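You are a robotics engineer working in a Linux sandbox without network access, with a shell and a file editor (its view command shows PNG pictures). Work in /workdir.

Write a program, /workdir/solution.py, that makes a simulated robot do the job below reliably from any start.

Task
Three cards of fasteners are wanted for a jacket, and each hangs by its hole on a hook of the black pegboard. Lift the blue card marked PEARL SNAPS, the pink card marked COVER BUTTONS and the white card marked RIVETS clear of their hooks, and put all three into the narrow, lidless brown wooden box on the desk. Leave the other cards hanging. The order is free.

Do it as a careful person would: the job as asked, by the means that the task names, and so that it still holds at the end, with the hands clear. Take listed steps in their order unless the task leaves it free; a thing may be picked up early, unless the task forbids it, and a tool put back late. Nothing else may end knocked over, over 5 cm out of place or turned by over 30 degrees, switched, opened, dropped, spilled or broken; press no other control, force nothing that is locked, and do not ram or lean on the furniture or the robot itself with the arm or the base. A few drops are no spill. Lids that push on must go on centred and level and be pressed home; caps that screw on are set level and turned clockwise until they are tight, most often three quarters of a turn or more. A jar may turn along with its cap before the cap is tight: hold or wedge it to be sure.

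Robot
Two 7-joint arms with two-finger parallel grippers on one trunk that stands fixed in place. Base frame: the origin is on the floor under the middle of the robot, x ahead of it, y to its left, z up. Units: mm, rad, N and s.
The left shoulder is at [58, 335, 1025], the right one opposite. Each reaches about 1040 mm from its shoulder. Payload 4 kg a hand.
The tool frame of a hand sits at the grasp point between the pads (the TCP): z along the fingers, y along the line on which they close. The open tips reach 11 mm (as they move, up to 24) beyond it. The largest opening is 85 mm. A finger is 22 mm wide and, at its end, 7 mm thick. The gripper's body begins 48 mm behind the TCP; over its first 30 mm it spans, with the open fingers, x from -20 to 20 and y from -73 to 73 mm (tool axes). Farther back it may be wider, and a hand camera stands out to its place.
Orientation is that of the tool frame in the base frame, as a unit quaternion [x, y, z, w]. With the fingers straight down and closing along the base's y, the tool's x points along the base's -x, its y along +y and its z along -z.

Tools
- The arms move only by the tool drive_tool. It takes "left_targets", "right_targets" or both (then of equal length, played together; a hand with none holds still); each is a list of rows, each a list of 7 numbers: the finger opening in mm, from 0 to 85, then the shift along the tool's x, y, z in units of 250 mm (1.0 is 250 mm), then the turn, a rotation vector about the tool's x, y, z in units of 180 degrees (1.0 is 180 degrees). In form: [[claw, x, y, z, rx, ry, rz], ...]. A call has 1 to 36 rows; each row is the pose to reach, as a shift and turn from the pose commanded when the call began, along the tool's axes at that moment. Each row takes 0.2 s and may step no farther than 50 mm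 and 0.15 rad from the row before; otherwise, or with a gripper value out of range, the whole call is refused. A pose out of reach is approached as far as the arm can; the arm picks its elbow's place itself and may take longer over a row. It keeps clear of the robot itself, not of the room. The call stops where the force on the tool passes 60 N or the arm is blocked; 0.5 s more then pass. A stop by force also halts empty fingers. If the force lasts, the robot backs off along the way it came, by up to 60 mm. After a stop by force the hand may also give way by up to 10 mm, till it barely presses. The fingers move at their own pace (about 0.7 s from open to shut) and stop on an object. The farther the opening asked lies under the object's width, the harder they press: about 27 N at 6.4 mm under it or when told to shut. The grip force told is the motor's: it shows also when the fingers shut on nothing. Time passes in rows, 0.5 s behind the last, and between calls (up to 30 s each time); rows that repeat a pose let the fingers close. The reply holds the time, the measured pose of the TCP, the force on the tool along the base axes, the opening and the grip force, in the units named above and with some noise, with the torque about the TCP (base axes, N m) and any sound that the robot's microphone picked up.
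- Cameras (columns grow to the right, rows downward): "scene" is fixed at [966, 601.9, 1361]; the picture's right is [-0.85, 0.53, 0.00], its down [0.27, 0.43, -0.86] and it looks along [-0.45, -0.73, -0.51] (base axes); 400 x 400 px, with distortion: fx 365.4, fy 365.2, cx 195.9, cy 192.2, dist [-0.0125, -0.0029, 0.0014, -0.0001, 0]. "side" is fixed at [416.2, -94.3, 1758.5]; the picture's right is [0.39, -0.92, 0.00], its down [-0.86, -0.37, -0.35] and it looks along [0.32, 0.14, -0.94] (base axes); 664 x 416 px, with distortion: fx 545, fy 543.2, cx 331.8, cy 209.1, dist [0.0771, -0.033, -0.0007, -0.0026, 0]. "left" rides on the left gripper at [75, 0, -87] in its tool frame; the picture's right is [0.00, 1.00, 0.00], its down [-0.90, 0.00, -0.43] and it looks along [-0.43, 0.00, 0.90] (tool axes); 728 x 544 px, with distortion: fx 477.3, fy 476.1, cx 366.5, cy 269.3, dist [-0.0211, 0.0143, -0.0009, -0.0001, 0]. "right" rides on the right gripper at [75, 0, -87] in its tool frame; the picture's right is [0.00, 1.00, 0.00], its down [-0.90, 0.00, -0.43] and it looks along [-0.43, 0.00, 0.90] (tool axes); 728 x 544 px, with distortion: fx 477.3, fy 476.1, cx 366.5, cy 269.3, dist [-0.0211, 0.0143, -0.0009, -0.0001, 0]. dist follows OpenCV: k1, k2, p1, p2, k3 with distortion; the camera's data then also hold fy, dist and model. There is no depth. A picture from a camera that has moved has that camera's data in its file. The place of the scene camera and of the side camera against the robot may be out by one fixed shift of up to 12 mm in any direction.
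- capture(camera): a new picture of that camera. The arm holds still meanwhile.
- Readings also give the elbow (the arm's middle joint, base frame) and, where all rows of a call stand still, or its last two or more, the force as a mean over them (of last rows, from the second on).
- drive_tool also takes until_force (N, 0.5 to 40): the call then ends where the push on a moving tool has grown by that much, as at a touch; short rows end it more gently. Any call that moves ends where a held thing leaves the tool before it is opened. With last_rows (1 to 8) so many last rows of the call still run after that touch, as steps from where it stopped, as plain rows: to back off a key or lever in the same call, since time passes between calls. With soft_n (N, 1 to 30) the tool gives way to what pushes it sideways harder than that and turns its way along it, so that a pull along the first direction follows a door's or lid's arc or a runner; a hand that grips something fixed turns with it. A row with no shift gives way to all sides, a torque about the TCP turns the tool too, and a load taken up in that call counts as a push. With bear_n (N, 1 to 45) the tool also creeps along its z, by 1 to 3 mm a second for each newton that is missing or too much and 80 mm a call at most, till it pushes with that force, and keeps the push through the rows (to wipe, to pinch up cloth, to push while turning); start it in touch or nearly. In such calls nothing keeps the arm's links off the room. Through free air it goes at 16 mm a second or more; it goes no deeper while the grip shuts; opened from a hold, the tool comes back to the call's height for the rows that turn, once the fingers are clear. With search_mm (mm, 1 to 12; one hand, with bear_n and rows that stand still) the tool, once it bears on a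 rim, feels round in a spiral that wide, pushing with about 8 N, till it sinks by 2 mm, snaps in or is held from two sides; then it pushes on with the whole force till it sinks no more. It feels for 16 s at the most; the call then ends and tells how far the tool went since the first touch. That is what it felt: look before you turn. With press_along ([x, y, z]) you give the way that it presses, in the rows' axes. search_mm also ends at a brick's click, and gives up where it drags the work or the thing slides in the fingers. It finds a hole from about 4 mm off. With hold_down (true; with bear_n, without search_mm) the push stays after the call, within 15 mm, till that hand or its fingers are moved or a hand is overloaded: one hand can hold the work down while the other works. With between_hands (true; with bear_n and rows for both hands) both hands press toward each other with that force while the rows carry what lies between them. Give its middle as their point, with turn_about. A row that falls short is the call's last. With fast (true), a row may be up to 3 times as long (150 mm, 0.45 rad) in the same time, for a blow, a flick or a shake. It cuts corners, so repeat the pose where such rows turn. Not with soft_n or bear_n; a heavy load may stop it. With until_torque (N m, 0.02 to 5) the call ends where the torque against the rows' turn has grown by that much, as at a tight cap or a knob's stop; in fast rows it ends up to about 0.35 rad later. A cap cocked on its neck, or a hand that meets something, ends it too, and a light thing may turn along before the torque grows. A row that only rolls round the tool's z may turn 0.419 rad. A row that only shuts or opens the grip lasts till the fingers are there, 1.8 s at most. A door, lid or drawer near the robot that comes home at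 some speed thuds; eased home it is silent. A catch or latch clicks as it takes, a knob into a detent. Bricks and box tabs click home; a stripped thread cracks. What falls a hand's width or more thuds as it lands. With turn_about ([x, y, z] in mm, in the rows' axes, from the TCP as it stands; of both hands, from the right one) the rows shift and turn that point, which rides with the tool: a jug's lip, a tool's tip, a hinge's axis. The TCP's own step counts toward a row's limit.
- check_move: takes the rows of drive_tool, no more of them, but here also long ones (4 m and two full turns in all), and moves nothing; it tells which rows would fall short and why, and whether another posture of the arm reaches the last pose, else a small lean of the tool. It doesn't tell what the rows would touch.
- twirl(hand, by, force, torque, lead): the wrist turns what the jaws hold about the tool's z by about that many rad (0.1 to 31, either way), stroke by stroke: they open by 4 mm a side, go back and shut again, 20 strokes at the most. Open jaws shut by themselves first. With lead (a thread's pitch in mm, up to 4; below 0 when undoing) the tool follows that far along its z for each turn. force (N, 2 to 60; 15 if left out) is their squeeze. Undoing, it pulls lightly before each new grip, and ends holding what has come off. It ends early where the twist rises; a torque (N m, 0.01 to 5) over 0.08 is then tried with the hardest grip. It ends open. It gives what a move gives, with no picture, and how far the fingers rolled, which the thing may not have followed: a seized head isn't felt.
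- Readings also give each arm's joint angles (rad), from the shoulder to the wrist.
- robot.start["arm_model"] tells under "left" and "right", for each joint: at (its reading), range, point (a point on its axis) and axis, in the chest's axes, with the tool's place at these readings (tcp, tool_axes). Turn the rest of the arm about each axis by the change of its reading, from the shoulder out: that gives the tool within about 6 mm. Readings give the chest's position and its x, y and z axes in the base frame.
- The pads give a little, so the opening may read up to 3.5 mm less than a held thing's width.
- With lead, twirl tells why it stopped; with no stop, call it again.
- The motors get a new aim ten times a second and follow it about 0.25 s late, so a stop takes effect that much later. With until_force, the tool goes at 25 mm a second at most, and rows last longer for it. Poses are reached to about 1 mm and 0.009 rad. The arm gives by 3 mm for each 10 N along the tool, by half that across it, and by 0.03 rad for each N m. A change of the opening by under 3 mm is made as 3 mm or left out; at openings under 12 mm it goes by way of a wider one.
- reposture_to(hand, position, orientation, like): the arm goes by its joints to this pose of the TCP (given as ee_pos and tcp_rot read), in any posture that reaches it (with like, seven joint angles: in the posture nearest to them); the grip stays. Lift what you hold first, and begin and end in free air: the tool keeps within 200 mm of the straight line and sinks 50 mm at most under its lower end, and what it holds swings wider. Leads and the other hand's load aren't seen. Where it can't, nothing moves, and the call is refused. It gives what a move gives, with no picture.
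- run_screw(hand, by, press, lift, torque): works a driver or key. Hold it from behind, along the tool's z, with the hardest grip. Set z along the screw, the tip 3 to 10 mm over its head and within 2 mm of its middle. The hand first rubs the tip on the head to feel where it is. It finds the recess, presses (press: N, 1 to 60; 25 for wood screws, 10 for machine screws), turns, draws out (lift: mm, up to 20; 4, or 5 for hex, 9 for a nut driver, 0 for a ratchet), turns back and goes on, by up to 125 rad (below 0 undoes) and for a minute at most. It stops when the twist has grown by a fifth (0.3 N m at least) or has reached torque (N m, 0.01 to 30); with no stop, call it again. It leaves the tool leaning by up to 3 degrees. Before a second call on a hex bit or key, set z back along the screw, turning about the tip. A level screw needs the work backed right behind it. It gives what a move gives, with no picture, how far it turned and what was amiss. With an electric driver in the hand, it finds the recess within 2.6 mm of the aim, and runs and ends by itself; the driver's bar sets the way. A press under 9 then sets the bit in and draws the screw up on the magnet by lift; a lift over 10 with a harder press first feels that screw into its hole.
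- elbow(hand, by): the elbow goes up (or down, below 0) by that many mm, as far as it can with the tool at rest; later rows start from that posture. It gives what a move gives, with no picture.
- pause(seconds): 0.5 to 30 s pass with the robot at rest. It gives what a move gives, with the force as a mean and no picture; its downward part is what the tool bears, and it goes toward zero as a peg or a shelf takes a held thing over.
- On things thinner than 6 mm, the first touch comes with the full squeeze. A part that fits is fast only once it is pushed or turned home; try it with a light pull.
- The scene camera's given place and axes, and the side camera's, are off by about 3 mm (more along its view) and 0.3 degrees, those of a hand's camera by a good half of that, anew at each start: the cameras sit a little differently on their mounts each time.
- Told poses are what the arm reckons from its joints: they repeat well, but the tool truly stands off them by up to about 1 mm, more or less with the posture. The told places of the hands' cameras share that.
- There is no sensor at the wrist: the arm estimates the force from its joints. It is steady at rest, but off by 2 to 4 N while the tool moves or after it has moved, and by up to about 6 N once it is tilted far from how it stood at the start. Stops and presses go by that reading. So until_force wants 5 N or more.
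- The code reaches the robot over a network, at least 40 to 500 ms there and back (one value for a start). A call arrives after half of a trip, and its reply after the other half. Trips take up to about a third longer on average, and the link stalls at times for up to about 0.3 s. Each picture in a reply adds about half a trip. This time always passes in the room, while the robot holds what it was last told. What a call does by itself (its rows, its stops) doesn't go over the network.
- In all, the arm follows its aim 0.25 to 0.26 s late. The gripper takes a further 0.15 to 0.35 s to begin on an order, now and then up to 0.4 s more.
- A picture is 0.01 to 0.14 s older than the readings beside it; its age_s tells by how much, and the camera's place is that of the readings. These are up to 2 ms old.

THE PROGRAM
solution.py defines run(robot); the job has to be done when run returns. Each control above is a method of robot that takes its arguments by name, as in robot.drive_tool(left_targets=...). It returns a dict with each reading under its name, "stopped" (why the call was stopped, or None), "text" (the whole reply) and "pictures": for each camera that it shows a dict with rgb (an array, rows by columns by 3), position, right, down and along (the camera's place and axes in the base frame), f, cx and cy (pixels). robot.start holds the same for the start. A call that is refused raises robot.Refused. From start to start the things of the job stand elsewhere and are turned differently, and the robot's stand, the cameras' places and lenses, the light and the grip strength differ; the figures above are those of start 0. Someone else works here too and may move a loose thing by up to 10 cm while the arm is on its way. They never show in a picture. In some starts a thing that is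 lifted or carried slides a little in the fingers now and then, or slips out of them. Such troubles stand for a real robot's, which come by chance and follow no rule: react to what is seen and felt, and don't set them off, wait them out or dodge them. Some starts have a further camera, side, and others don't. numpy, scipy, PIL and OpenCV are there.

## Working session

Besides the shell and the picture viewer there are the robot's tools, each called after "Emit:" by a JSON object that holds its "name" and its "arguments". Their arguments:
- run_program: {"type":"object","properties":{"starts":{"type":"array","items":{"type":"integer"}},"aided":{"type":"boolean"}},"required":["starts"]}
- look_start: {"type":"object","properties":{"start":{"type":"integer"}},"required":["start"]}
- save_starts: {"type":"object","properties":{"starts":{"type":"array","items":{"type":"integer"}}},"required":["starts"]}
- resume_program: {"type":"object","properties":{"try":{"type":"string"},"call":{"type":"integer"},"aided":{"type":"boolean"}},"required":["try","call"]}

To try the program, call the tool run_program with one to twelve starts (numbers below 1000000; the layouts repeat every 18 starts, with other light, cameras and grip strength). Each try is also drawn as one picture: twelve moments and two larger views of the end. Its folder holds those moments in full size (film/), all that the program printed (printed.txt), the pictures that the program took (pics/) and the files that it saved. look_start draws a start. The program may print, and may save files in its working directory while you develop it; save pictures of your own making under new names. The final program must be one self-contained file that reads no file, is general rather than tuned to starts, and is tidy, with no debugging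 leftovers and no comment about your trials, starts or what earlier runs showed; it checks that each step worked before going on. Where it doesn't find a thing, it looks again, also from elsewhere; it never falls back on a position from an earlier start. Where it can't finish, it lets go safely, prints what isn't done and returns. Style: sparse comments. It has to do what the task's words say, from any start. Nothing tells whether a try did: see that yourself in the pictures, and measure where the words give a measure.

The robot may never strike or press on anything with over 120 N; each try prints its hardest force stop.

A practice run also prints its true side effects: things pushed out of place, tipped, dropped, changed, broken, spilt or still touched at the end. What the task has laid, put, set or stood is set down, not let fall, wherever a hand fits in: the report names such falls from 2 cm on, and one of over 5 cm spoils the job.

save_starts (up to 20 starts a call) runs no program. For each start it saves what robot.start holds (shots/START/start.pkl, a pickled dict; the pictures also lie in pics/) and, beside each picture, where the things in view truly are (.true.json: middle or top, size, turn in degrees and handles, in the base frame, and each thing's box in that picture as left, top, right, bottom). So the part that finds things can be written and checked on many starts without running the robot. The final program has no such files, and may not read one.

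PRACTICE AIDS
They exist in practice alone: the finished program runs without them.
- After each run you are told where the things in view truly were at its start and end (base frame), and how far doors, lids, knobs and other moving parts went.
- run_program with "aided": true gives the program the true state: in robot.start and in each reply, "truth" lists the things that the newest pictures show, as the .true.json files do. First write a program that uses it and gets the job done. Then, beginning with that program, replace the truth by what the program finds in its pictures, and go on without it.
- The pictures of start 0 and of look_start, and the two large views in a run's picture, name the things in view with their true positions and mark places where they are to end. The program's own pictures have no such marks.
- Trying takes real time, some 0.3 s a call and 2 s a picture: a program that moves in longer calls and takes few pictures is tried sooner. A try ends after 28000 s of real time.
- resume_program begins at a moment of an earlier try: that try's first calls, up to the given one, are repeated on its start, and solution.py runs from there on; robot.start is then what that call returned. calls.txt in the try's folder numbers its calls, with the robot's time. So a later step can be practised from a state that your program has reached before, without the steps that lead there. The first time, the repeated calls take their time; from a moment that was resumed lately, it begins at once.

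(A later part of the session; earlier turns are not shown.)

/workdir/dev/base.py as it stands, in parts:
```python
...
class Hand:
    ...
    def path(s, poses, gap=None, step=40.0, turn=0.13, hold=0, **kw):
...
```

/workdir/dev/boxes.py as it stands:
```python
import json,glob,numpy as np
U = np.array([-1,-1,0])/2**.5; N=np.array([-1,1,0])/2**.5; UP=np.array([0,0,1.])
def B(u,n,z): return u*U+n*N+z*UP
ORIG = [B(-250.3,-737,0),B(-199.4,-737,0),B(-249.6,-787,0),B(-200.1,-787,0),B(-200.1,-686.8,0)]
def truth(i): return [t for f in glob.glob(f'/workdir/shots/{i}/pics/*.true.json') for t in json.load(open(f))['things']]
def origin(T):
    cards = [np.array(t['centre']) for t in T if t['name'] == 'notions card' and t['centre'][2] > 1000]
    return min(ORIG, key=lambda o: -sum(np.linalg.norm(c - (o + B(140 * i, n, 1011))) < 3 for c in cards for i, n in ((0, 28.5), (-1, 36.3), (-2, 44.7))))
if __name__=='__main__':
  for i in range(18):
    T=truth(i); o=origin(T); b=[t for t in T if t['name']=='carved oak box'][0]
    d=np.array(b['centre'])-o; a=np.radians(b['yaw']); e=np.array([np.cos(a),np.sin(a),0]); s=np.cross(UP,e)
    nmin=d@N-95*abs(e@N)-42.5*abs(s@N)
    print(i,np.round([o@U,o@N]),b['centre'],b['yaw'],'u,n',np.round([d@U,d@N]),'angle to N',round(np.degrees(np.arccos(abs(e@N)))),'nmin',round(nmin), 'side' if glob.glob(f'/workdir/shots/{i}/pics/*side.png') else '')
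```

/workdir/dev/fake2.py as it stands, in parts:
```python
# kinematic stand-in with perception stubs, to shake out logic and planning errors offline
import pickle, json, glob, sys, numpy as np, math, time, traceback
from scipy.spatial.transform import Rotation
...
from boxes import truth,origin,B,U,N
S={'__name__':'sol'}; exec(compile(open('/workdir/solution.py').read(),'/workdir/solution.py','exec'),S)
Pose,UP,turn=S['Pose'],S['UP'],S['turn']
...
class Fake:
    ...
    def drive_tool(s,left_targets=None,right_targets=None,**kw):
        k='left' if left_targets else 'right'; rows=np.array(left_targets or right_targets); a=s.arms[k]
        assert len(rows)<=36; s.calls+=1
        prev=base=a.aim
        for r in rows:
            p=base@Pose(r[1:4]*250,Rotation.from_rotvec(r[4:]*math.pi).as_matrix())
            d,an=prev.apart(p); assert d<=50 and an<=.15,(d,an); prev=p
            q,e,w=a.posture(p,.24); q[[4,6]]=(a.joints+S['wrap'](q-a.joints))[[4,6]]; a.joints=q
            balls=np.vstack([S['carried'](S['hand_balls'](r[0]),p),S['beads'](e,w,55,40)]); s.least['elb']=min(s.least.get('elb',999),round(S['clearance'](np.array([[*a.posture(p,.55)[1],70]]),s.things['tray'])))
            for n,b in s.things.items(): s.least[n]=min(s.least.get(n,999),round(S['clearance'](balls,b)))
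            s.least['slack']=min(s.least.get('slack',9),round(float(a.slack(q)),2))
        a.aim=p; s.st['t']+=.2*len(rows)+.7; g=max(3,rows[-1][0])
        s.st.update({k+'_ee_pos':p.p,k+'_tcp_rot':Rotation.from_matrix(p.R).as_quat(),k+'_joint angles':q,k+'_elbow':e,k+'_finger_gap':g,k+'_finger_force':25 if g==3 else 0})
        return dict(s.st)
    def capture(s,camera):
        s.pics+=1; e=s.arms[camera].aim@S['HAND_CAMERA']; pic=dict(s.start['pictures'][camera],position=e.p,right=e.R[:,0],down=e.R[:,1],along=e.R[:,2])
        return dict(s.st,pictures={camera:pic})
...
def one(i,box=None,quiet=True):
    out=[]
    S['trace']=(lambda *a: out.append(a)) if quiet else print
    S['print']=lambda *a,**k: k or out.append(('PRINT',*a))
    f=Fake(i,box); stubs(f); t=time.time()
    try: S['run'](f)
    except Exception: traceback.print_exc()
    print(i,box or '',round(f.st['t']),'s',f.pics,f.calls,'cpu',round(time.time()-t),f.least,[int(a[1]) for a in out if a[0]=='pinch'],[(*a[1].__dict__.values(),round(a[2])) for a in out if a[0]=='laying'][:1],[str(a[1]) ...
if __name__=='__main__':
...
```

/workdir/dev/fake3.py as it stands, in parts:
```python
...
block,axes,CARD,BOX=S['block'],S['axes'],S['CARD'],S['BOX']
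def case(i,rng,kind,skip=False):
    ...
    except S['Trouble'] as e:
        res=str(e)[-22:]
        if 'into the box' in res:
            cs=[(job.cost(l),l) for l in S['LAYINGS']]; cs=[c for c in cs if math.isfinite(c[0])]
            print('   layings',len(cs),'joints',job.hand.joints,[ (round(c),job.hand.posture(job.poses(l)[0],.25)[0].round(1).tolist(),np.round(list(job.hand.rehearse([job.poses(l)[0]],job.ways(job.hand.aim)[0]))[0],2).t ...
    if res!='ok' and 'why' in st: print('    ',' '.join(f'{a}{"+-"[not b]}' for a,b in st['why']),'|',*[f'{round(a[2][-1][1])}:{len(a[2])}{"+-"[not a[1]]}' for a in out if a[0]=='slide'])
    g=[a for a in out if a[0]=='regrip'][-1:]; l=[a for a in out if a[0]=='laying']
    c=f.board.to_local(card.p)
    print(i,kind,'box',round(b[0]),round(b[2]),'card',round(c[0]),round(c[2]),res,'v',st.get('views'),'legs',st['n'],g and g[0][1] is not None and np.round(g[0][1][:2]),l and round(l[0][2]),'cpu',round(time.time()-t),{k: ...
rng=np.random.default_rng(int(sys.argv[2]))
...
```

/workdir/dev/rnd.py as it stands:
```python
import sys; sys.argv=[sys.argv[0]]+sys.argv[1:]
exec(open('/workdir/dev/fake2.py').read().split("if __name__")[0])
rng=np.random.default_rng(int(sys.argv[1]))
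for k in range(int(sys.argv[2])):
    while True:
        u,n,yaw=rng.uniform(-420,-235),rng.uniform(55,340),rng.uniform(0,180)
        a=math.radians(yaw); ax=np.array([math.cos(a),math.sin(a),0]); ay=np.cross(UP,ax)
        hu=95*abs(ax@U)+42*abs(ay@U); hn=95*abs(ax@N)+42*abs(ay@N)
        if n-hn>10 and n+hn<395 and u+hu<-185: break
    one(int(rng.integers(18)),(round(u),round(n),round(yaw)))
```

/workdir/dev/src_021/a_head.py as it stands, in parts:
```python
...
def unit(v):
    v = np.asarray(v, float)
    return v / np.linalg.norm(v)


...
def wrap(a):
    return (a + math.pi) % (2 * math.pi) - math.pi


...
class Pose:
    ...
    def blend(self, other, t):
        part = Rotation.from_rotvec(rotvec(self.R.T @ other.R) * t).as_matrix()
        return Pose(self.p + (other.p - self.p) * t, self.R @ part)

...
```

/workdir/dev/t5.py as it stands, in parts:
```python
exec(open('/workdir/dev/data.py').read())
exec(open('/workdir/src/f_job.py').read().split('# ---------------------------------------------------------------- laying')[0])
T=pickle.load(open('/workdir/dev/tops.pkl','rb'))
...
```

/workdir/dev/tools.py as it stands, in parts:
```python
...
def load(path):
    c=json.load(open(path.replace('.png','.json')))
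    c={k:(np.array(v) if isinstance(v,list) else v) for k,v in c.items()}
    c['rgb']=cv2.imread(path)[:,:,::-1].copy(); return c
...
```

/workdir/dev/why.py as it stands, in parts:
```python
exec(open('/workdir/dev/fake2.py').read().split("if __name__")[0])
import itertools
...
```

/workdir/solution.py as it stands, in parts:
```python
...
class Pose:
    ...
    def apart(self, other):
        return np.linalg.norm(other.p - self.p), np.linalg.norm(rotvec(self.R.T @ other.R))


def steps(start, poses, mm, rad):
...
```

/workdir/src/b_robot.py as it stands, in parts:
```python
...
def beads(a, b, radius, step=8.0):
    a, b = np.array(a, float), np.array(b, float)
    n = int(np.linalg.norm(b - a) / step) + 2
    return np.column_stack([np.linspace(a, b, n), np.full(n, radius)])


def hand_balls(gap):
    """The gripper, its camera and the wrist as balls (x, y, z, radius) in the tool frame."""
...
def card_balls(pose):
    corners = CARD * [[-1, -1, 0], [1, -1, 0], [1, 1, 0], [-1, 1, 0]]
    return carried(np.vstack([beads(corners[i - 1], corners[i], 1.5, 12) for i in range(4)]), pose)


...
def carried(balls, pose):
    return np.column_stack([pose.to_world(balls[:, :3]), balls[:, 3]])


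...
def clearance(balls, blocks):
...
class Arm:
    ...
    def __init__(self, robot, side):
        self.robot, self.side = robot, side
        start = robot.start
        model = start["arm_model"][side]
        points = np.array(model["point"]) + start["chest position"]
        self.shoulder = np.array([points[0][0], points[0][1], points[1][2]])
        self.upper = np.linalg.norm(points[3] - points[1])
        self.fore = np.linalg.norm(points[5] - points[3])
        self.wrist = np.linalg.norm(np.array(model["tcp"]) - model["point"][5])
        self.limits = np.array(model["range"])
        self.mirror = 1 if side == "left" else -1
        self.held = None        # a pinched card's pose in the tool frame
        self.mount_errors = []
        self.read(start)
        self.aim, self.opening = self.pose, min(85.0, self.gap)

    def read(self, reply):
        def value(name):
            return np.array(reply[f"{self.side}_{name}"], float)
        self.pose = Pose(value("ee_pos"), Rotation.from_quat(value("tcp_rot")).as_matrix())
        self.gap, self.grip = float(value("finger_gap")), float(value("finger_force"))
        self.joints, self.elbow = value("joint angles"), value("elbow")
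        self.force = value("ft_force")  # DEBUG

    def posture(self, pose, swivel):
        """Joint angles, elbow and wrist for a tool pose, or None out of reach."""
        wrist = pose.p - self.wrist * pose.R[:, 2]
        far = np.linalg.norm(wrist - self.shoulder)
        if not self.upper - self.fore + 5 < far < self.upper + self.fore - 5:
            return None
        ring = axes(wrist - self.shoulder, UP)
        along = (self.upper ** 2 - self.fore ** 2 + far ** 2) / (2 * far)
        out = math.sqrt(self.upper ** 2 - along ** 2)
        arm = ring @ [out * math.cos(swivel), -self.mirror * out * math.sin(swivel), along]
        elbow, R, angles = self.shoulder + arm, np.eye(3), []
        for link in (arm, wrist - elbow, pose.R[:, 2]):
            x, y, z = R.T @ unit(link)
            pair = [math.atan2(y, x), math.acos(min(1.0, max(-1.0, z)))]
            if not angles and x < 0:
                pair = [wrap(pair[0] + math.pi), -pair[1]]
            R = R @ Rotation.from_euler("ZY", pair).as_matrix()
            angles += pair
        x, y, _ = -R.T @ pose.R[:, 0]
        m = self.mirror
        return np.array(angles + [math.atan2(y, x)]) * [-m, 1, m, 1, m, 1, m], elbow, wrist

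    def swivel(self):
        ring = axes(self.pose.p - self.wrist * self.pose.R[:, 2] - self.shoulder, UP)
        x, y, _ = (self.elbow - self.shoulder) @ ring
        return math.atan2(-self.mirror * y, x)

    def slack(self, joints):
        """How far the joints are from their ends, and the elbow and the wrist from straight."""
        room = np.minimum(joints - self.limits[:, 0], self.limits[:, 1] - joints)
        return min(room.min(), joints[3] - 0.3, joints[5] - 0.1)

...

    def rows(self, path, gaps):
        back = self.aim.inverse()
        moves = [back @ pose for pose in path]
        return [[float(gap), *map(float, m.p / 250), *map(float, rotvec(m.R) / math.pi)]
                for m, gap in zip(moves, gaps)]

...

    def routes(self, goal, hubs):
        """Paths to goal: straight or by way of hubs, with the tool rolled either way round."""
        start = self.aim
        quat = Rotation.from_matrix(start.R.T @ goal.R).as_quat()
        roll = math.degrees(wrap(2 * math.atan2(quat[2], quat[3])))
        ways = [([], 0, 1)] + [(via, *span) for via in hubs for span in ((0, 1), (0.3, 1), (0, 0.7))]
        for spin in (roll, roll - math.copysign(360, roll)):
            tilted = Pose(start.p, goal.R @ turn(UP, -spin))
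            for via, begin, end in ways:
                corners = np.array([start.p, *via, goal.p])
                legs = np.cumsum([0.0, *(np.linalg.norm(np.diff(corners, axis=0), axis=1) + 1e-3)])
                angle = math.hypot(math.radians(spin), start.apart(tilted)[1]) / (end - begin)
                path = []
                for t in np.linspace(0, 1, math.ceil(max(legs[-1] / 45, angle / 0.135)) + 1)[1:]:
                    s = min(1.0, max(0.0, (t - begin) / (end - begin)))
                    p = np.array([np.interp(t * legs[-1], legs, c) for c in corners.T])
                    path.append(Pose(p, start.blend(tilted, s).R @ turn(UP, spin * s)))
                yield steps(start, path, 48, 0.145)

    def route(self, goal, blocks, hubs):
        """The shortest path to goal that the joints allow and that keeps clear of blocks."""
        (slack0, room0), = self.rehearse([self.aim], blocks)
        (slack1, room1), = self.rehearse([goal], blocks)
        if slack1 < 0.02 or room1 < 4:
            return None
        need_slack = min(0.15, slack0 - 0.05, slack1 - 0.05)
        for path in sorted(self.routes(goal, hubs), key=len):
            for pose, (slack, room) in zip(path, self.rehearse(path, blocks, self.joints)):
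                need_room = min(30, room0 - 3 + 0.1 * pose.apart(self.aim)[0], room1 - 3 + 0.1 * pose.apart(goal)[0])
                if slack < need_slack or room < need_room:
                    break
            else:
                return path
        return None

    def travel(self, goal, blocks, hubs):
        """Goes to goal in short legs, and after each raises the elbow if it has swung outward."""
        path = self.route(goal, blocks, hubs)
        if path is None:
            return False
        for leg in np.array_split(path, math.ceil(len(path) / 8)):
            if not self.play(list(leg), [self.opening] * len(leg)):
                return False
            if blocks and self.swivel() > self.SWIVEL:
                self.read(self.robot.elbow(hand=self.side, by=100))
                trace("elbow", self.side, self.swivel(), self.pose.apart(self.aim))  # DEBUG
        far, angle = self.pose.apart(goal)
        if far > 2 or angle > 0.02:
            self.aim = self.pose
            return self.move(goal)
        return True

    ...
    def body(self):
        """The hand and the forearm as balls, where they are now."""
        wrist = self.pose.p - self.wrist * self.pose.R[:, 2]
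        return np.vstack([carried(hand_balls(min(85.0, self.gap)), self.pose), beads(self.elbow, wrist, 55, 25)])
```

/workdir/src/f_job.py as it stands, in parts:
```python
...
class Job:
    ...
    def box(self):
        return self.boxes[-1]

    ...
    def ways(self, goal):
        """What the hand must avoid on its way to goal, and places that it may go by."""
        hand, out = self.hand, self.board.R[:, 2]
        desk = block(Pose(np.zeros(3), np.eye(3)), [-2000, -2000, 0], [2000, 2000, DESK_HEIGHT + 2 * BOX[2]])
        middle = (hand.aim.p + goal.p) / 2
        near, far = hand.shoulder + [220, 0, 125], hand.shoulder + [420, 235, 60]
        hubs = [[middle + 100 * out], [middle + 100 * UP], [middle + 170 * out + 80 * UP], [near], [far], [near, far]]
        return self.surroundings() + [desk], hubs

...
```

```bash
cd /workdir/dev && cat kin.py && cat > t10.py <<'E'
import re,sys,pickle,numpy as np
from scipy.spatial.transform import Rotation as Ro
st=pickle.load(open('/workdir/shots/10/start.pkl','rb')); M=st['arm_model']['right']
P,A,q0=np.array(M['point']),np.array(M['axis']),np.array(M['at']); T0=np.array(M['tcp']); R0=np.array(M['tool_axes'])
def fk(q):
    R=np.eye(3); t=np.zeros(3); ps=[];ax=[]
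    for p,a,d in zip(P,A,q-q0):
        ps.append(R@p+t); ax.append(R@a)
        r=Ro.from_rotvec(a*d).as_matrix(); t=t+R@(p-r@p); R=R@r
    return R@T0+t,R@R0.T,np.array(ps),np.array(ax)
def ik(q,p,R,W,it=3):
    for _ in range(it):
        a,B,ps,ax=fk(q); J=np.vstack([np.cross(ax,a-ps).T/1000,ax.T]); e=np.r_[(p-a)/1000,Ro.from_matrix(R@B.T).as_rotvec()]
        q=q+W*(J.T@np.linalg.solve((J*W)@J.T+1e-5*np.eye(6),e))
    return q
if __name__=='__main__':
  Q=[]
  for l in open('/workdir/runs/028_start1000/log.txt'):
    m=re.match(r' *\d+ right (\S+) \[.*?\] off \S+ \S+ \[(.*?)\] sw (\S+)',l)
    if m: Q.append(np.array(list(map(float,m[2].split()))))
    elif 'elbow' in l: Q.append(None)
  np.set_printoptions(precision=2,suppress=True)
  E=[]
  for a,b in list(zip(Q,Q[1:]))[:60]:
    if a is None or b is None or np.abs(a-b).max()<.2: continue
    pa,Ra,*_=fk(a); pb,Rb,*_=fk(b); v=Ro.from_matrix(Ra.T@Rb).as_rotvec(); q=a
    for t in np.linspace(0,1,17)[1:]: q=ik(q,pa+(pb-pa)*t,Ra@Ro.from_rotvec(v*t).as_matrix(),np.ones(7))
    E.append(np.abs(q-b).max()); print(a,b,q-b)
E
python3 t10.py | head -36
```

```text
class Arm:
    def __init__(s, start, side):
        m = start['arm_model'][side]
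        C = np.array(start['chest axes'], float).T; o = np.array(start['chest position'], float)
        s.at = np.array(m['at']); s.lo, s.hi = np.array(m['range']).T
        s.pt = np.array(m['point']) @ C.T + o
        s.ax = np.array([unit(a) for a in m['axis']]) @ C.T
        s.tcp = C @ np.array(m['tcp']) + o
        s.R0 = Rot.from_matrix(C @ np.array(m['tool_axes']).T).as_matrix()
    def chain(s, q):
        turns = Rot.from_rotvec(s.ax * (np.asarray(q) - s.at)[:, None]).as_matrix()
        R, t = np.eye(3), np.zeros(3); pts, axs = np.empty((7, 3)), np.empty((7, 3))
        for i in range(7):
            pts[i] = R @ s.pt[i] + t; axs[i] = R @ s.ax[i]
            R = R @ turns[i]; t = pts[i] - R @ s.pt[i]
        return R @ s.tcp + t, R @ s.R0, pts, axs
    def fk(s, q): return s.chain(q)[:2]
    def ik(s, p, R, q0, margin=0.1, rest=None, iters=60):
        q = np.clip(np.array(q0, float), s.lo + margin, s.hi - margin)
        for it in range(iters):
            p1, R1, pts, axs = s.chain(q)
            e = np.r_[(p - p1) / 300, Rot.from_matrix(R @ R1.T).as_rotvec()]
            J = np.vstack([np.cross(axs, p1 - pts).T / 300, axs.T])
            pull = np.zeros(7) if rest is None or it > iters - 10 else 0.3 * (rest - q)
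            free = np.ones(7)
            for _ in range(3):
                Jf = J * free
                Ji = Jf.T @ np.linalg.inv(Jf @ Jf.T + 1e-3 * np.eye(6))
                dq = Ji @ (e - Jf @ pull) + pull * free
                stuck = ((q <= s.lo + margin) & (dq < 0)) | ((q >= s.hi - margin) & (dq > 0))
                if not stuck.any(): break
                free[stuck] = 0
            if np.abs(e).max() < 5e-4 and np.abs(dq).max() < 5e-3: return q
            q = np.clip(q + dq / max(1, np.abs(dq).max() / 0.4), s.lo + margin, s.hi - margin)
        return q if np.abs(e).max() < 2e-3 else None
[ 0.6   0.55 -0.37  1.48  1.21  0.88  0.82] [ 0.42  0.42 -0.28  1.63  0.97  0.61  0.03] [-0.  0. -0. -0.  0.  0. -0.]
[ 0.42  0.42 -0.28  1.63  0.97  0.61  0.03] [ 0.21  0.36 -0.23  1.69  0.5   0.47 -0.47] [-0.01  0.   -0.01 -0.    0.01  0.   -0.01]
[ 0.08  0.38 -0.34  1.72  0.39  0.42 -0.34] [ 0.26  0.58 -0.39  1.4   0.4   0.56 -0.29] [-0.01  0.   -0.01 -0.    0.01  0.   -0.01]
[ 0.41  0.23 -0.21  1.91  0.13  0.35 -0.11] [ 0.24  0.47 -0.39  1.66  0.34  0.5   0.56] [-0.  0. -0. -0.  0.  0. -0.]
[ 0.24  0.47 -0.39  1.66  0.34  0.5   0.56] [ 0.17  0.72 -0.56  1.34  0.56  0.72  1.26] [-0.  0. -0. -0.  0.  0. -0.]
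[ 0.44  0.86 -0.01  1.    0.01  0.86  2.3 ] [ 0.44  1.   -0.01  1.14  0.    0.57  2.3 ] [-0.    0.   -0.   -0.    0.01  0.   -0.  ]
[ 0.44  1.02 -0.01  1.14  0.01  0.56  2.3 ] [ 0.38  0.83 -0.04  1.62  0.05  0.25  2.3 ] [ 0.01 -0.    0.01  0.   -0.03 -0.    0.03]
[ 0.38  0.83 -0.04  1.62  0.05  0.25  2.3 ] [ 0.36  0.62 -0.07  1.51  0.05  0.59  2.3 ] [ 0.01 -0.    0.01  0.   -0.01 -0.    0.01]
[ 0.36  0.63 -0.07  1.51  0.05  0.59  2.3 ] [ 0.48  0.53  0.16  1.61 -0.18  0.52  1.71] [-0.01 -0.   -0.01 -0.    0.01 -0.   -0.01]
[ 0.48  0.53  0.16  1.61 -0.18  0.52  1.71] [ 0.62  0.45  0.37  1.68 -0.36  0.48  1.07] [ 0.01  0.    0.02  0.   -0.02  0.    0.02]
[ 0.62  0.45  0.37  1.68 -0.36  0.48  1.07] [ 0.77  0.39  0.61  1.75 -0.57  0.45  0.49] [-0.01 -0.   -0.02 -0.    0.02 -0.   -0.02]
[ 0.77  0.39  0.61  1.75 -0.57  0.45  0.49] [ 0.8   0.58  0.52  1.42 -0.56  0.6   0.42] [ 0.01  0.    0.03  0.   -0.03  0.01  0.02]
[ 0.8   0.58  0.52  1.42 -0.56  0.6   0.42] [ 1.03  0.23  0.55  1.94 -0.44  0.38  0.41] [-0. -0. -0. -0.  0. -0. -0.]
[ 1.03  0.24  0.55  1.94 -0.44  0.38  0.41] [ 0.75  0.37  0.33  1.79 -0.37  0.46  1.15] [-0.01 -0.   -0.02 -0.    0.02 -0.   -0.02]
[ 0.75  0.37  0.33  1.79 -0.37  0.46  1.15] [ 0.53  0.5   0.12  1.63 -0.15  0.54  1.77] [ 0.02  0.    0.02  0.   -0.02  0.    0.02]
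[ 0.53  0.5   0.12  1.63 -0.15  0.54  1.77] [ 0.41  0.63 -0.01  1.46  0.    0.63  2.31] [-0.01  0.   -0.02 -0.    0.03  0.   -0.02]
[ 0.41  0.63 -0.01  1.46  0.    0.63  2.3 ] [ 0.4   0.82 -0.02  1.58  0.04  0.32  2.27] [ 0.01 -0.    0.02  0.   -0.04 -0.    0.03]
[ 0.39  0.83 -0.03  1.62  0.05  0.25  2.27] [ 0.38  0.62 -0.05  1.51  0.04  0.59  2.27] [ 0. -0.  0.  0. -0. -0.  0.]
[ 0.38  0.62 -0.05  1.51  0.05  0.59  2.27] [ 0.48  0.53  0.15  1.59 -0.15  0.53  1.65] [ 0.01  0.    0.02  0.   -0.02  0.    0.01]
[ 0.48  0.53  0.15  1.59 -0.15  0.53  1.65] [ 0.63  0.45  0.38  1.68 -0.36  0.48  1.07] [-0.01 -0.   -0.01 -0.    0.01 -0.   -0.01]
[ 0.63  0.45  0.38  1.68 -0.36  0.48  1.07] [ 0.76  0.39  0.59  1.74 -0.53  0.46  0.46] [ 0.01  0.    0.01  0.   -0.01  0.    0.01]
[ 0.76  0.39  0.59  1.74 -0.53  0.46  0.46] [ 0.81  0.58  0.54  1.42 -0.56  0.61  0.41] [-0.01 -0.   -0.01 -0.    0.01 -0.   -0.01]
[ 0.81  0.58  0.54  1.42 -0.56  0.61  0.41] [ 1.06  0.24  0.57  1.93 -0.44  0.39  0.42] [-0.01 -0.   -0.01 -0.    0.01 -0.   -0.01]
[ 1.05  0.24  0.57  1.94 -0.44  0.39  0.42] [1.42 0.32 0.89 2.09 0.13 0.07 0.65] [-0.   -0.   -0.01 -0.    0.03  0.   -0.03]
[1.42 0.32 0.89 2.09 0.13 0.07 0.65] [ 1.73  0.67  1.31  2.2   0.44 -0.17  0.98] [ 0.    0.    0.    0.    0.01 -0.   -0.01]
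[ 1.73  0.67  1.31  2.2   0.44 -0.17  0.98] [ 1.66  0.81  1.09  2.23 -0.78 -0.41  2.88] [ 0.14  0.37  0.44  0.    1.41  0.08 -1.56]
[ 1.67  0.86  1.08  2.22 -0.85 -0.43  3.05] [ 1.36  0.52  0.87  2.15 -0.77 -0.3   2.32] [-0.08 -0.03 -0.12 -0.   -0.12 -0.05  0.14]
[ 1.36  0.52  0.87  2.15 -0.77 -0.3   2.32] [ 1.21  0.45  0.97  1.98 -1.16  0.16  1.85] [ 0.02  0.01  0.04  0.   -0.06  0.02  0.05]
[ 1.21  0.45  0.97  1.98 -1.16  0.16  1.85] [ 1.13  0.6   1.26  1.75 -1.12  0.75  0.91] [ 0.01  0.01  0.02  0.   -0.02  0.02  0.01]
[ 1.13  0.6   1.26  1.75 -1.12  0.75  0.91] [ 1.09  0.76  1.14  1.43 -1.12  0.87  0.75] [ 0.01  0.01  0.02  0.   -0.01  0.01  0.01]
[ 1.09  0.76  1.14  1.43 -1.12  0.87  0.75] [ 1.54  0.42  1.3   1.96 -1.04  0.61  0.94] [-0.   -0.01 -0.01 -0.    0.01 -0.01 -0.01]
[ 1.54  0.42  1.3   1.95 -1.03  0.62  0.94] [ 1.52  0.36  1.04  2.1  -0.89  0.1   1.65] [-0.   -0.   -0.01 -0.    0.03 -0.   -0.03]
[ 1.52  0.36  1.04  2.1  -0.89  0.1   1.65] [ 1.63  0.54  1.09  2.19 -0.58 -0.2   2.05] [ 0.01  0.01  0.02  0.    0.06  0.01 -0.06]
[ 1.63  0.54  1.09  2.19 -0.58 -0.2   2.05] [ 1.66  0.8   1.09  2.23 -0.78 -0.41  2.89] [ 0.08  0.14  0.2   0.    0.44  0.12 -0.5 ]
[ 1.67  0.83  1.1   2.22 -0.8  -0.4   2.96] [ 1.35  0.5   0.86  2.15 -0.79 -0.29  2.29] [-0.06 -0.02 -0.09 -0.   -0.09 -0.04  0.11]
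```

```bash
cd /workdir && cp solution.py /tmp/old_routes.py && python3 - <<'E'
s=open('dev/fake2.py').read()
s=s.replace("""            q,e,w=a.posture(p,.24); q[[4,6]]=(a.joints+S['wrap'](q-a.joints))[[4,6]]; a.joints=q
""","""            for t in (.34,.67,1): a.joints=s.ik(k,a.joints,last.blend(p,t))
            last=p; q=a.joints; pts=s.fk(k,q)[2]; e,w=pts[3],pts[5]; a.pose,a.elbow=p,e
            if k=='right':
                s.least['j6']=min(s.least.get('j6',9),round(float(q[5]),2)); s.least['sw']=[round(f(x,a.swivel()),2) for f,x in zip((min,max),s.least.get('sw',(9,-9)))]
                s.least['lim']=min(s.least.get('lim',9),round(float(min((q-a.limits[:,0]).min(),(a.limits[:,1]-q).min())),2))
""").replace("        prev=base=a.aim\n","        last=prev=base=a.aim\n")
s=s.replace("""*a.posture(p,.55)[1],70]""","*e,70]").replace("            s.least['slack']=min(s.least.get('slack',9),round(float(a.slack(q)),2))\n","")
s=s.replace("    def capture(s,camera):","""    def fk(s,k,q):
        M=s.start['arm_model'][k]; R=np.eye(3); t=np.array(s.start['chest position'],float); ps=[];ax=[]
        P,A=np.array(M['point']),np.array(M['axis'])
        for p,a,r in zip(P,A,Rotation.from_rotvec(A*(q-M['at'])[:,None]).as_matrix()):
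            ps.append(R@p+t); ax.append(R@a); t=t+R@(p-r@p); R=R@r
        return R@M['tcp']+t,R@np.array(M['tool_axes']).T,np.array(ps),np.array(ax)
    def jac(s,k,q,pose):
        a,B,ps,ax=s.fk(k,q)
        return np.vstack([np.cross(ax,a-ps).T/1000,ax.T]),np.r_[(pose.p-a)/1000,Rotation.from_matrix(pose.R@B.T).as_rotvec()]
    def ik(s,k,q,pose):
        for _ in range(2):
            J,e=s.jac(k,q,pose); q=q+J.T@np.linalg.solve(J@J.T+1e-5*np.eye(6),e)
        return q
    def elbow(s,hand,by):
        a=s.arms[hand]; s.calls+=1; s.st['t']+=1.5; s.least['elbows']=s.least.get('elbows',0)+1; a.pose=a.aim; z0=a.elbow[2]
        for _ in range(60):
            n=np.linalg.svd(s.jac(hand,a.joints,a.aim)[0])[2][-1]*.04
            q=max((s.ik(hand,a.joints+d,a.aim) for d in (n,-n)),key=lambda q:s.fk(hand,q)[2][3,2]); e=s.fk(hand,q)[2][3]
            if e[2]<a.elbow[2]+.6 or e[2]>z0+by or np.any(np.abs(q)>a.limits[:,1]-.03): break
            a.joints,a.elbow=q,e
        s.st.update({hand+'_joint angles':a.joints,hand+'_elbow':a.elbow}); return dict(s.st)
    def capture(s,camera):""")
s=s.replace("open('/workdir/solution.py').read()","open(os.environ.get('SOL','/workdir/solution.py')).read()").replace("import pickle, json","import os, pickle, json")
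open('dev/fake2.py','w').write(s)
s=open('dev/fake3.py').read()
s=s.replace("('sew','mach','slack')","('sew','mach','j6','lim','sw')")
open('dev/fake3.py','w').write(s)

s=open('src/b_robot.py').read()
a=s.index('    def posture(self, pose, swivel):'); b=s.index('    def swivel(self):')
s=s[:a]+'''    def reach(self, wrist):
        """The first four joint angles, the elbow and the forearm's axes for a place of the wrist."""
        far = np.clip(np.linalg.norm(wrist - self.shoulder), self.upper - self.fore + 1, self.upper + self.fore - 1)
        along = (self.upper ** 2 - self.fore ** 2 + far ** 2) / (2 * far)
        out = math.sqrt(self.upper ** 2 - along ** 2)
        ring = axes(wrist - self.shoulder, UP)
        arm = ring @ [out * math.cos(self.SWIVEL), -self.mirror * out * math.sin(self.SWIVEL), along]
        R, angles = np.eye(3), []
        for link in (arm, far * ring[:, 2] - arm):
            x, y, z = R.T @ unit(link)
            pair = [math.atan2(y, x), math.atan2(math.hypot(x, y), z)]
            if not angles and x < 0:
                pair = [wrap(pair[0] + math.pi), -pair[1]]
            R = R @ Rotation.from_euler("ZY", pair).as_matrix()
            angles += pair
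        return np.array(angles) * [-self.mirror, 1, self.mirror, 1], self.shoulder + arm, R @ turn(UP, 180)

    def posture(self, pose):
        """Joint angles, elbow and wrist for a tool pose."""
        wrist = pose.p - self.wrist * pose.R[:, 2]
        angles, elbow, R = self.reach(wrist)
        twist, bend, roll = Rotation.from_matrix(R.T @ pose.R).as_euler("ZYZ")
        return np.array([*angles, self.mirror * wrap(twist + math.pi), bend, self.mirror * wrap(roll + math.pi)]), elbow, wrist

'''+s[b:]
open('/tmp/b_try.py','w').write(s)
E
cat > /tmp/t.py <<'E'
import sys; sys.path.insert(0,'/workdir/dev')
from fake2 import *
f=Fake(3)
T={'__name__':'x'}; exec(open('/workdir/src/a_head.py').read()+open('/tmp/b_try.py').read(),T)
for k in ('left','right'):
    a=f.arms[k]; b=T['Arm'](f,k)
    for p in (a.aim,Pose(a.aim.p+[100,50,-100],turn([1,2,3],50)@a.aim.R)):
        print(a.posture(p,.25)[0].round(2).tolist(),b.posture(p)[0].round(2).tolist(),a.joints.round(2).tolist(),sep='\n'); print()
E
cd dev && python3 /tmp/t.py; SOL=/tmp/old_routes.py python3 fake2.py q 13 2>&1 | cut -c1-250
```

```text
[-0.0, 0.3, -0.66, 1.33, 0.18, 1.57, 2.51]
[-0.0, 0.3, -0.66, 1.33, 0.18, 1.57, 2.51]
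[0.09, 0.3, -0.51, 1.32, 0.14, 1.56, 2.55]

[0.15, 0.92, -0.29, 0.66, 0.11, 2.09, 2.06]
[0.15, 0.92, -0.29, 0.66, 0.11, 2.09, 2.06]
[0.09, 0.3, -0.51, 1.32, 0.14, 1.56, 2.55]

[-0.21, 0.26, -0.79, 1.56, 0.19, 1.39, 2.55]
[-0.21, 0.26, -0.79, 1.56, 0.19, 1.39, 2.55]
[-0.38, 0.38, -1.1, 1.54, 0.34, 1.43, 2.4]

[0.19, 0.92, -0.3, 0.83, -0.01, 1.87, -2.85]
[0.19, 0.92, -0.3, 0.83, -0.01, 1.87, -2.85]
[-0.38, 0.38, -1.1, 1.54, 0.34, 1.43, 2.4]

13  174 s 59 108 cpu 40 {'j6': 0.01, 'sw': [-0.56, 0.51], 'lim': 0.37, 'elb': 131, 'sew': 81, 'mach': 99, 'board': 13, 'tray': 9, 'nb': 109, 'elbows': 6} [46, 40] [(-1, 1, 20, 0, 0, 33)] ['PEARL SNAPS: it is not seen in the box or on the desk', "['CO
```

```bash
cd /workdir && python3 build.py && cp solution.py /tmp/old_routes.py && python3 - <<'E'
s=open('src/b_robot.py').read()
a=s.index('    def posture(self, pose, swivel):'); b=s.index('    def rows(self, path, gaps):')
s=s[:a]+'''    def wrist_of(self, pose):
        return pose.p - self.wrist * pose.R[:, 2]

    def reach(self, wrist, swivel):
        """The first four joint angles, the elbow and the forearm's axes for a place of the wrist."""
        far = np.clip(np.linalg.norm(wrist - self.shoulder), self.upper - self.fore + 1, self.upper + self.fore - 1)
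        along = (self.upper ** 2 - self.fore ** 2 + far ** 2) / (2 * far)
        out = math.sqrt(self.upper ** 2 - along ** 2)
        ring = axes(wrist - self.shoulder, UP)
        arm = ring @ [out * math.cos(swivel), -self.mirror * out * math.sin(swivel), along]
        R, angles = np.eye(3), []
        for link in (arm, far * ring[:, 2] - arm):
            x, y, z = R.T @ link
            pair = [math.atan2(y, x), math.atan2(math.hypot(x, y), z)]
            if not angles and x < 0:
                pair = [wrap(pair[0] + math.pi), -pair[1]]
            R = R @ Rotation.from_euler("ZY", pair).as_matrix()
            angles += pair
        return angles * self.signs[:4], self.shoulder + arm, R

    def posture(self, pose):
        """The joint angles and the elbow for a tool pose."""
        angles, elbow, R = self.reach(self.wrist_of(pose), self.SWIVEL)
        last = Rotation.from_matrix(R.T @ pose.R * [-1, -1, 1]).as_euler("ZYZ")
        return np.append(angles, last * self.signs[4:]), elbow

    def tool_at(self, wrist, swivel, angles):
        """The tool's pose for a place of the wrist and the last three joint angles."""
        R = self.reach(wrist, swivel)[2] @ Rotation.from_euler("ZYZ", angles * self.signs[4:]).as_matrix() * [-1, -1, 1]
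        return Pose(wrist + self.wrist * R[:, 2], R)

    def swivel(self):
        x, y, _ = (self.elbow - self.shoulder) @ axes(self.wrist_of(self.pose) - self.shoulder, UP)
        return math.atan2(-self.mirror * y, x)

    def rehearse(self, path, blocks, joints=7):
        """At each pose, how far so many joints stay from their ends and from straight, and the clearance."""
        hand = hand_balls(self.opening)
        if self.held is not None:
            hand = np.vstack([hand, card_balls(self.held)])
        for pose in path:
            angles, elbow = self.posture(pose)
            slack = np.minimum(angles - self.limits[:, 0], self.limits[:, 1] - angles)
            arm = [beads(self.shoulder, elbow, 60, 50), beads(elbow, self.wrist_of(pose), 55, 50)]
            yield slack[:joints].min(), clearance(np.vstack([carried(hand, pose), *arm]), blocks)

'''+s[b:]
s=s.replace('''        self.mirror = 1 if side == "left" else -1
''','''        self.limits[[3, 5], 0] = 0.3, 0.1
        self.mirror = m = 1 if side == "left" else -1
        self.signs = np.array([-m, 1, m, 1, m, 1, m])
''').replace('self.limits = np.array(model["range"])','self.limits = np.array(model["range"], float)')
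a=s.index('    def routes(self, goal, hubs):'); b=s.index('    def travel(self, goal, blocks, hubs):')
s=s[:a]+'''    def routes(self, goal, hubs):
        """Paths to goal on which the wrist goes straight or by way of hubs, while its three joints turn evenly."""
        turned = np.array([[self.swivel(), *self.joints[4:]], [self.SWIVEL, *self.posture(goal)[0][4:]]])
        ways = [([], 0, 1)] + [(via, *span) for via in hubs for span in ((0, 1), (0.3, 1), (0, 0.7))]
        for via, begin, end in ways:
            corners = np.array([self.wrist_of(self.pose), *via, self.wrist_of(goal)])
            legs = np.cumsum([0.0, *(np.linalg.norm(np.diff(corners, axis=0), axis=1) + 1e-3)])

            def at(t):
                swivel, *angles = (np.interp(t, (begin, end), ends) for ends in turned.T)
                return self.tool_at(np.array([np.interp(t * legs[-1], legs, c) for c in corners.T]), swivel, angles)

            rough = np.linspace(0, 1, 11)
            rows = np.cumsum([0] + [max(at(a).apart(at(b)) / np.array([42, 0.125])) for a, b in zip(rough, rough[1:])])
            times = np.interp(np.linspace(0, rows[-1], math.ceil(rows[-1]) + 1)[1:-1], rows, rough)
            yield steps(self.aim, [*map(at, times), goal], 48, 0.145)

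    def route(self, goal, blocks, hubs):
        """A path to goal that the joints allow and that keeps clear of blocks, or None."""
        (slack0, room0), (slack1, room1) = self.rehearse([self.aim, goal], blocks)
        if slack1 < 0.02 or room1 < 4:
            return None
        need_slack = min(0.15, slack0 - 0.05, slack1 - 0.05)
        for path in self.routes(goal, hubs):
            for pose, (slack, room) in zip(path, self.rehearse(path, blocks, 4)):
                need_room = min(30, room0 - 3 + 0.1 * pose.apart(self.aim)[0], room1 - 3 + 0.1 * pose.apart(goal)[0])
                if slack < need_slack or room < need_room:
                    break
            else:
                return path
        return None

'''+s[b:]
s=s.replace("raises the elbow if it has swung outward","raises the elbow if it has swung aside").replace("if blocks and self.swivel() > self.SWIVEL:","if blocks and not -0.15 < self.swivel() < self.SWIVEL:")
s=s.replace('''        wrist = self.pose.p - self.wrist * self.pose.R[:, 2]
        return np.vstack([carried(hand_balls(min(85.0, self.gap)), self.pose), beads(self.elbow, wrist, 55, 25)])''','''        forearm = beads(self.elbow, self.wrist_of(self.pose), 55, 25)
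        return np.vstack([carried(hand_balls(min(85.0, self.gap)), self.pose), forearm])''')
open('src/b_robot.py','w').write(s)
s=open('src/f_job.py').read()
s=s.replace('''        middle = (hand.aim.p + goal.p) / 2
        near, far = hand.shoulder + [220, 0, 125], hand.shoulder + [420, 235, 60]
''','''        middle = (hand.wrist_of(hand.aim) + hand.wrist_of(goal)) / 2
        near, far = hand.shoulder + [220, 0, 430], hand.shoulder + [350, 200, 370]
''').replace("and places that it may go by","and places that the wrist may go by")
open('src/f_job.py','w').write(s)
s=open('dev/fake2.py').read()
s=s.replace("(q-a.limits[:,0]).min(),(a.limits[:,1]-q).min()","(q-np.array(s.start['arm_model'][k]['range'])[:,0]).min(),(a.limits[:,1]-q).min()")
s=s.replace("""print(i,box or '',round(f.st['t']),'s',f.pics,f.calls,'cpu',round(time.time()-t),f.least,[int(a[1]) for a in out if a[0]=='pinch'],""","""print(i,box or '',round(f.st['t']),'s',f.pics,f.calls,'cpu',round(time.time()-t),*[f'{k}={v}' for k,v in f.least.items()],""").replace("[str(a[1]) for a in out","[str(a[1])[-24:] for a in out")
open('dev/fake2.py','w').write(s)
E
python3 build.py && cd dev && (SOL=/tmp/old_routes.py timeout 570 python3 fake2.py q $(seq 0 17) > f1.txt 2>&1 & timeout 570 python3 fake2.py q $(seq 0 17) > f2.txt 2>&1 & wait); sed 's/ .*cpu//; s/\[(.*)\] //' f1.txt | cut -c1-170; echo; cut -c1-200 f2.txt
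```

```text
0 7 elb=193 sew=36 mach=81 board=8 tray=9 nb=7 j6=0.12 sw=[-0.48, 0.29] lim=0.2 ['ee cards are in the box.']
1 7 elb=142 sew=122 mach=91 board=8 tray=9 nb=7 j6=0.33 sw=[-0.2, 0.28] lim=0.14 elbows=2 ['ee cards are in the box.']
2 7 elb=162 sew=102 mach=104 board=8 tray=9 nb=7 j6=0.04 sw=[-0.16, 0.37] lim=0.27 elbows=2 ['ee cards are in the box.']
3 7 elb=178 sew=63 mach=104 board=8 tray=9 nb=7 j6=0.2 sw=[-0.33, 0.46] lim=-0.05 elbows=2 ['ee cards are in the box.']
4 7 elb=155 sew=100 mach=71 board=8 tray=9 nb=7 j6=0.29 sw=[-0.14, 0.32] lim=0.15 elbows=4 ['ee cards are in the box.']
5 7 elb=147 sew=101 mach=60 board=8 tray=9 nb=7 j6=0.31 sw=[-0.07, 0.34] lim=0.09 elbows=6 ['ee cards are in the box.']
6 7 elb=145 sew=111 mach=91 board=8 tray=9 nb=7 j6=0.31 sw=[-0.03, 0.34] lim=0.27 elbows=3 ['ee cards are in the box.']
7 8 elb=123 sew=100 mach=88 board=8 tray=9 nb=7 j6=0.41 sw=[-0.23, 0.29] lim=0.09 elbows=2 ['ee cards are in the box.']
8 8 elb=150 sew=25 mach=91 board=8 tray=9 nb=7 j6=0.31 sw=[-0.32, 0.27] lim=0.03 elbows=1 ['ee cards are in the box.']
9 7 elb=172 sew=19 mach=74 board=8 tray=9 nb=7 j6=0.22 sw=[-0.03, 0.27] lim=0.14 elbows=2 ['ee cards are in the box.']
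10 7 elb=139 sew=122 mach=87 board=8 tray=9 nb=7 j6=0.26 sw=[-0.02, 0.25] lim=0.15 ['ee cards are in the box.']
11 8 elb=161 sew=102 mach=91 board=8 tray=9 nb=7 j6=0.27 sw=[-0.1, 0.29] lim=0.16 elbows=4 ['ee cards are in the box.']
12 7 elb=150 sew=119 mach=91 board=8 tray=9 nb=7 j6=0.3 sw=[-0.05, 0.28] lim=0.15 elbows=2 ['ee cards are in the box.']
13 7 elb=129 sew=81 mach=99 board=8 tray=9 nb=7 j6=-0.58 sw=[-0.78, 0.53] lim=0.29 elbows=6 ['ee cards are in the box.']
14 7 elb=178 sew=64 mach=96 board=8 tray=9 nb=7 j6=0.2 sw=[-0.15, 0.28] lim=0.18 elbows=4 ['ee cards are in the box.']
15 7 elb=150 sew=121 mach=91 board=8 tray=9 nb=7 j6=0.31 sw=[-0.03, 0.26] lim=0.15 elbows=4 ['ee cards are in the box.']
16 7 elb=158 sew=122 mach=91 board=8 tray=9 nb=7 j6=0.26 sw=[-0.02, 0.29] lim=0.27 elbows=4 ['ee cards are in the box.']
17 8 elb=124 sew=99 mach=88 board=8 tray=9 nb=7 j6=0.41 sw=[-0.15, 0.3] lim=0.09 elbows=3 ['ee cards are in the box.']

0  166 s 24 86 cpu 4 elb=154 sew=36 mach=87 board=8 tray=9 nb=7 j6=0.27 sw=[-0.2, 0.31] lim=0.26 elbows=5 [(-1, -1, 20, 0, 0, 35)] ['ee cards are in the box.']
1  177 s 24 92 cpu 3 elb=151 sew=112 mach=90 board=8 tray=9 nb=7 j6=0.3 sw=[-0.08, 0.31] lim=0.15 elbows=8 [(-1, -1, 20, 0, 0, 34)] ['ee cards are in the box.']
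2  153 s 24 81 cpu 3 elb=164 sew=95 mach=101 board=8 tray=9 nb=7 j6=0.12 sw=[-0.06, 0.37] lim=0.33 elbows=5 [(-1, 1, 20, 0, 0, 51)] ['ee cards are in the box.']
3  167 s 24 87 cpu 3 elb=174 sew=63 mach=100 board=8 tray=9 nb=7 j6=0.21 sw=[-0.11, 0.46] lim=0.05 elbows=7 [(-1, -1, 20, 0, 0, 35)] ['ee cards are in the box.']
4  175 s 24 90 cpu 4 elb=158 sew=100 mach=35 board=8 tray=9 nb=7 j6=0.28 sw=[-0.1, 0.37] lim=0.16 elbows=6 [(1, 1, 20, 0, 0, 41)] ['ee cards are in the box.']
5  168 s 24 86 cpu 4 elb=129 sew=101 mach=60 board=8 tray=9 nb=7 j6=0.29 sw=[-0.16, 0.36] lim=0.09 elbows=8 [(1, 1, 20, 0, 0, 36)] ['ee cards are in the box.']
6  174 s 24 92 cpu 3 elb=158 sew=99 mach=83 board=8 tray=9 nb=7 j6=0.26 sw=[-0.09, 0.33] lim=0.28 elbows=8 [(1, 1, 20, 0, 0, 35)] ['ee cards are in the box.']
7  181 s 24 93 cpu 4 elb=135 sew=117 mach=88 board=8 tray=9 nb=7 j6=0.37 sw=[-0.16, 0.31] lim=0.09 elbows=6 [(1, 1, 26, -7, 0, 58)] ['ee cards are in the box.']
8  170 s 24 88 cpu 3 elb=148 sew=25 mach=91 board=8 tray=9 nb=7 j6=0.31 sw=[-0.1, 0.31] lim=0.11 elbows=4 [(1, 1, 20, 0, 0, 35)] ['ee cards are in the box.']
9  164 s 24 87 cpu 3 elb=180 sew=19 mach=74 board=8 tray=9 nb=7 j6=0.19 sw=[-0.02, 0.35] lim=0.21 elbows=6 [(1, -1, 20, 0, 0, 39)] ['ee cards are in the box.']
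10  149 s 24 78 cpu 3 elb=137 sew=116 mach=83 board=8 tray=9 nb=7 j6=0.27 sw=[-0.11, 0.33] lim=0.16 elbows=2 [(-1, 1, 32, 7, 0, 102)] ['ee cards are in the box.']
11  172 s 24 90 cpu 3 elb=152 sew=102 mach=50 board=8 tray=9 nb=7 j6=0.3 sw=[-0.07, 0.35] lim=0.16 elbows=9 [(-1, -1, 20, 0, 0, 35)] ['ee cards are in the box.']
12  152 s 24 79 cpu 3 elb=155 sew=113 mach=91 board=8 tray=9 nb=7 j6=0.29 sw=[-0.14, 0.31] lim=0.16 elbows=4 [(1, -1, 20, 0, 0, 36)] ['ee cards are in the box.']
13  178 s 24 97 cpu 3 elb=153 sew=68 mach=99 board=8 tray=9 nb=7 j6=0.04 sw=[-0.34, 0.5] lim=0.33 elbows=18 [(-1, 1, 20, 0, 0, 33)] ['ee cards are in the box.']
14  179 s 24 93 cpu 3 elb=172 sew=64 mach=96 board=8 tray=9 nb=7 j6=0.22 sw=[-0.08, 0.31] lim=0.21 elbows=9 [(-1, -1, 20, 0, 0, 34)] ['ee cards are in the box.']
15  154 s 24 80 cpu 3 elb=155 sew=104 mach=68 board=8 tray=9 nb=7 j6=0.29 sw=[-0.11, 0.31] lim=0.16 elbows=5 [(1, -1, 20, 0, 0, 37)] ['ee cards are in the box.']
16  165 s 24 86 cpu 4 elb=164 sew=113 mach=67 board=8 tray=9 nb=7 j6=0.24 sw=[-0.01, 0.31] lim=0.27 elbows=7 [(-1, -1, 20, 0, 0, 36)] ['ee cards are in the box.']
17  176 s 24 91 cpu 3 elb=134 sew=114 mach=81 board=8 tray=9 nb=7 j6=0.38 sw=[-0.15, 0.34] lim=0.09 elbows=7 [(1, 1, 20, 0, 0, 34)] ['ee cards are in the box.']
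```

```bash
cd /workdir/dev && (timeout 575 python3 rnd.py 1 60 > f1.txt 2>&1 & timeout 575 python3 fake2.py q $(seq 300 339) > f2.txt 2>&1 & wait); cat > st.py <<'E'
import sys,re,numpy as np
for f in sys.argv[1:]:
    L=[l for l in open(f) if 'cpu' in l]; print(f,len(L))
    for k in ('elb','sew','mach','board','tray','nb','j6','lim'):
        v=sorted((float(re.search(k+r'=(\S+)',l)[1]),l.split(' s ')[0].rsplit(' ',1)[0].strip()) for l in L if k+'=' in l); print('  ',k,v[:4])
    for l in L:
        if not l.strip().endswith("['ee cards are in the box.']"): print('   FAIL',l.split(' s ')[0],l[l.index("['") if "['" in l else l.index('["'):][:110].strip())
E
python3 st.py f1.txt f2.txt; grep -v cpu f1.txt f2.txt | head
```

```text
f1.txt 60
   elb [(70.0, '5 (-405, 132, 104)'), (78.0, '5 (-274, 271, 107)'), (80.0, '1 (-389, 134, 99)'), (86.0, '15 (-320, 276, 95)')]
   sew [(20.0, '11 (-384, 339, 44)'), (30.0, '0 (-329, 332, 51)'), (31.0, '0 (-347, 323, 36)'), (40.0, '2 (-326, 279, 53)')]
   mach [(14.0, '16 (-413, 206, 83)'), (29.0, '2 (-380, 173, 83)'), (29.0, '8 (-396, 165, 61)'), (33.0, '14 (-390, 162, 57)')]
   board [(8.0, '0 (-329, 332, 51)'), (8.0, '0 (-347, 323, 36)'), (8.0, '0 (-350, 164, 91)'), (8.0, '0 (-371, 175, 19)')]
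   tray [(-11.0, '17 (-419, 159, 11)'), (-1.0, '0 (-371, 175, 19)'), (4.0, '6 (-351, 191, 23)'), (7.0, '9 (-292, 106, 71)')]
   nb [(7.0, '0 (-329, 332, 51)'), (7.0, '0 (-347, 323, 36)'), (7.0, '0 (-350, 164, 91)'), (7.0, '0 (-371, 175, 19)')]
   j6 [(-0.1, '0 (-347, 323, 36)'), (-0.09, '16 (-413, 206, 83)'), (0.02, '0 (-350, 164, 91)'), (0.04, '0 (-329, 332, 51)')]
   lim [(-0.11, '3 (-408, 238, 153)'), (-0.11, '3 (-414, 177, 123)'), (-0.04, '3 (-342, 245, 82)'), (0.03, '8 (-396, 165, 61)')]
   FAIL 16 (-372, 76, 46) 48 ["can't reach into the box", "can't reach into the box", "can't reach into the box", "can't reach into the box
   FAIL 15 (-305, 88, 20) 46 ["can't reach into the box", "can't reach into the box", "can't reach into the box", "can't reach into the box
f2.txt 40
   elb [(129.0, '311'), (129.0, '329'), (134.0, '305'), (134.0, '323')]
   sew [(19.0, '315'), (19.0, '333'), (25.0, '314'), (25.0, '332')]
   mach [(35.0, '310'), (35.0, '328'), (50.0, '317'), (50.0, '335')]
   board [(8.0, '300'), (8.0, '301'), (8.0, '302'), (8.0, '303')]
   tray [(9.0, '300'), (9.0, '301'), (9.0, '302'), (9.0, '303')]
   nb [(7.0, '300'), (7.0, '301'), (7.0, '302'), (7.0, '303')]
   j6 [(0.04, '301'), (0.04, '319'), (0.04, '337'), (0.12, '308')]
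   lim [(0.05, '327'), (0.08, '323'), (0.08, '329'), (0.09, '305')]
```

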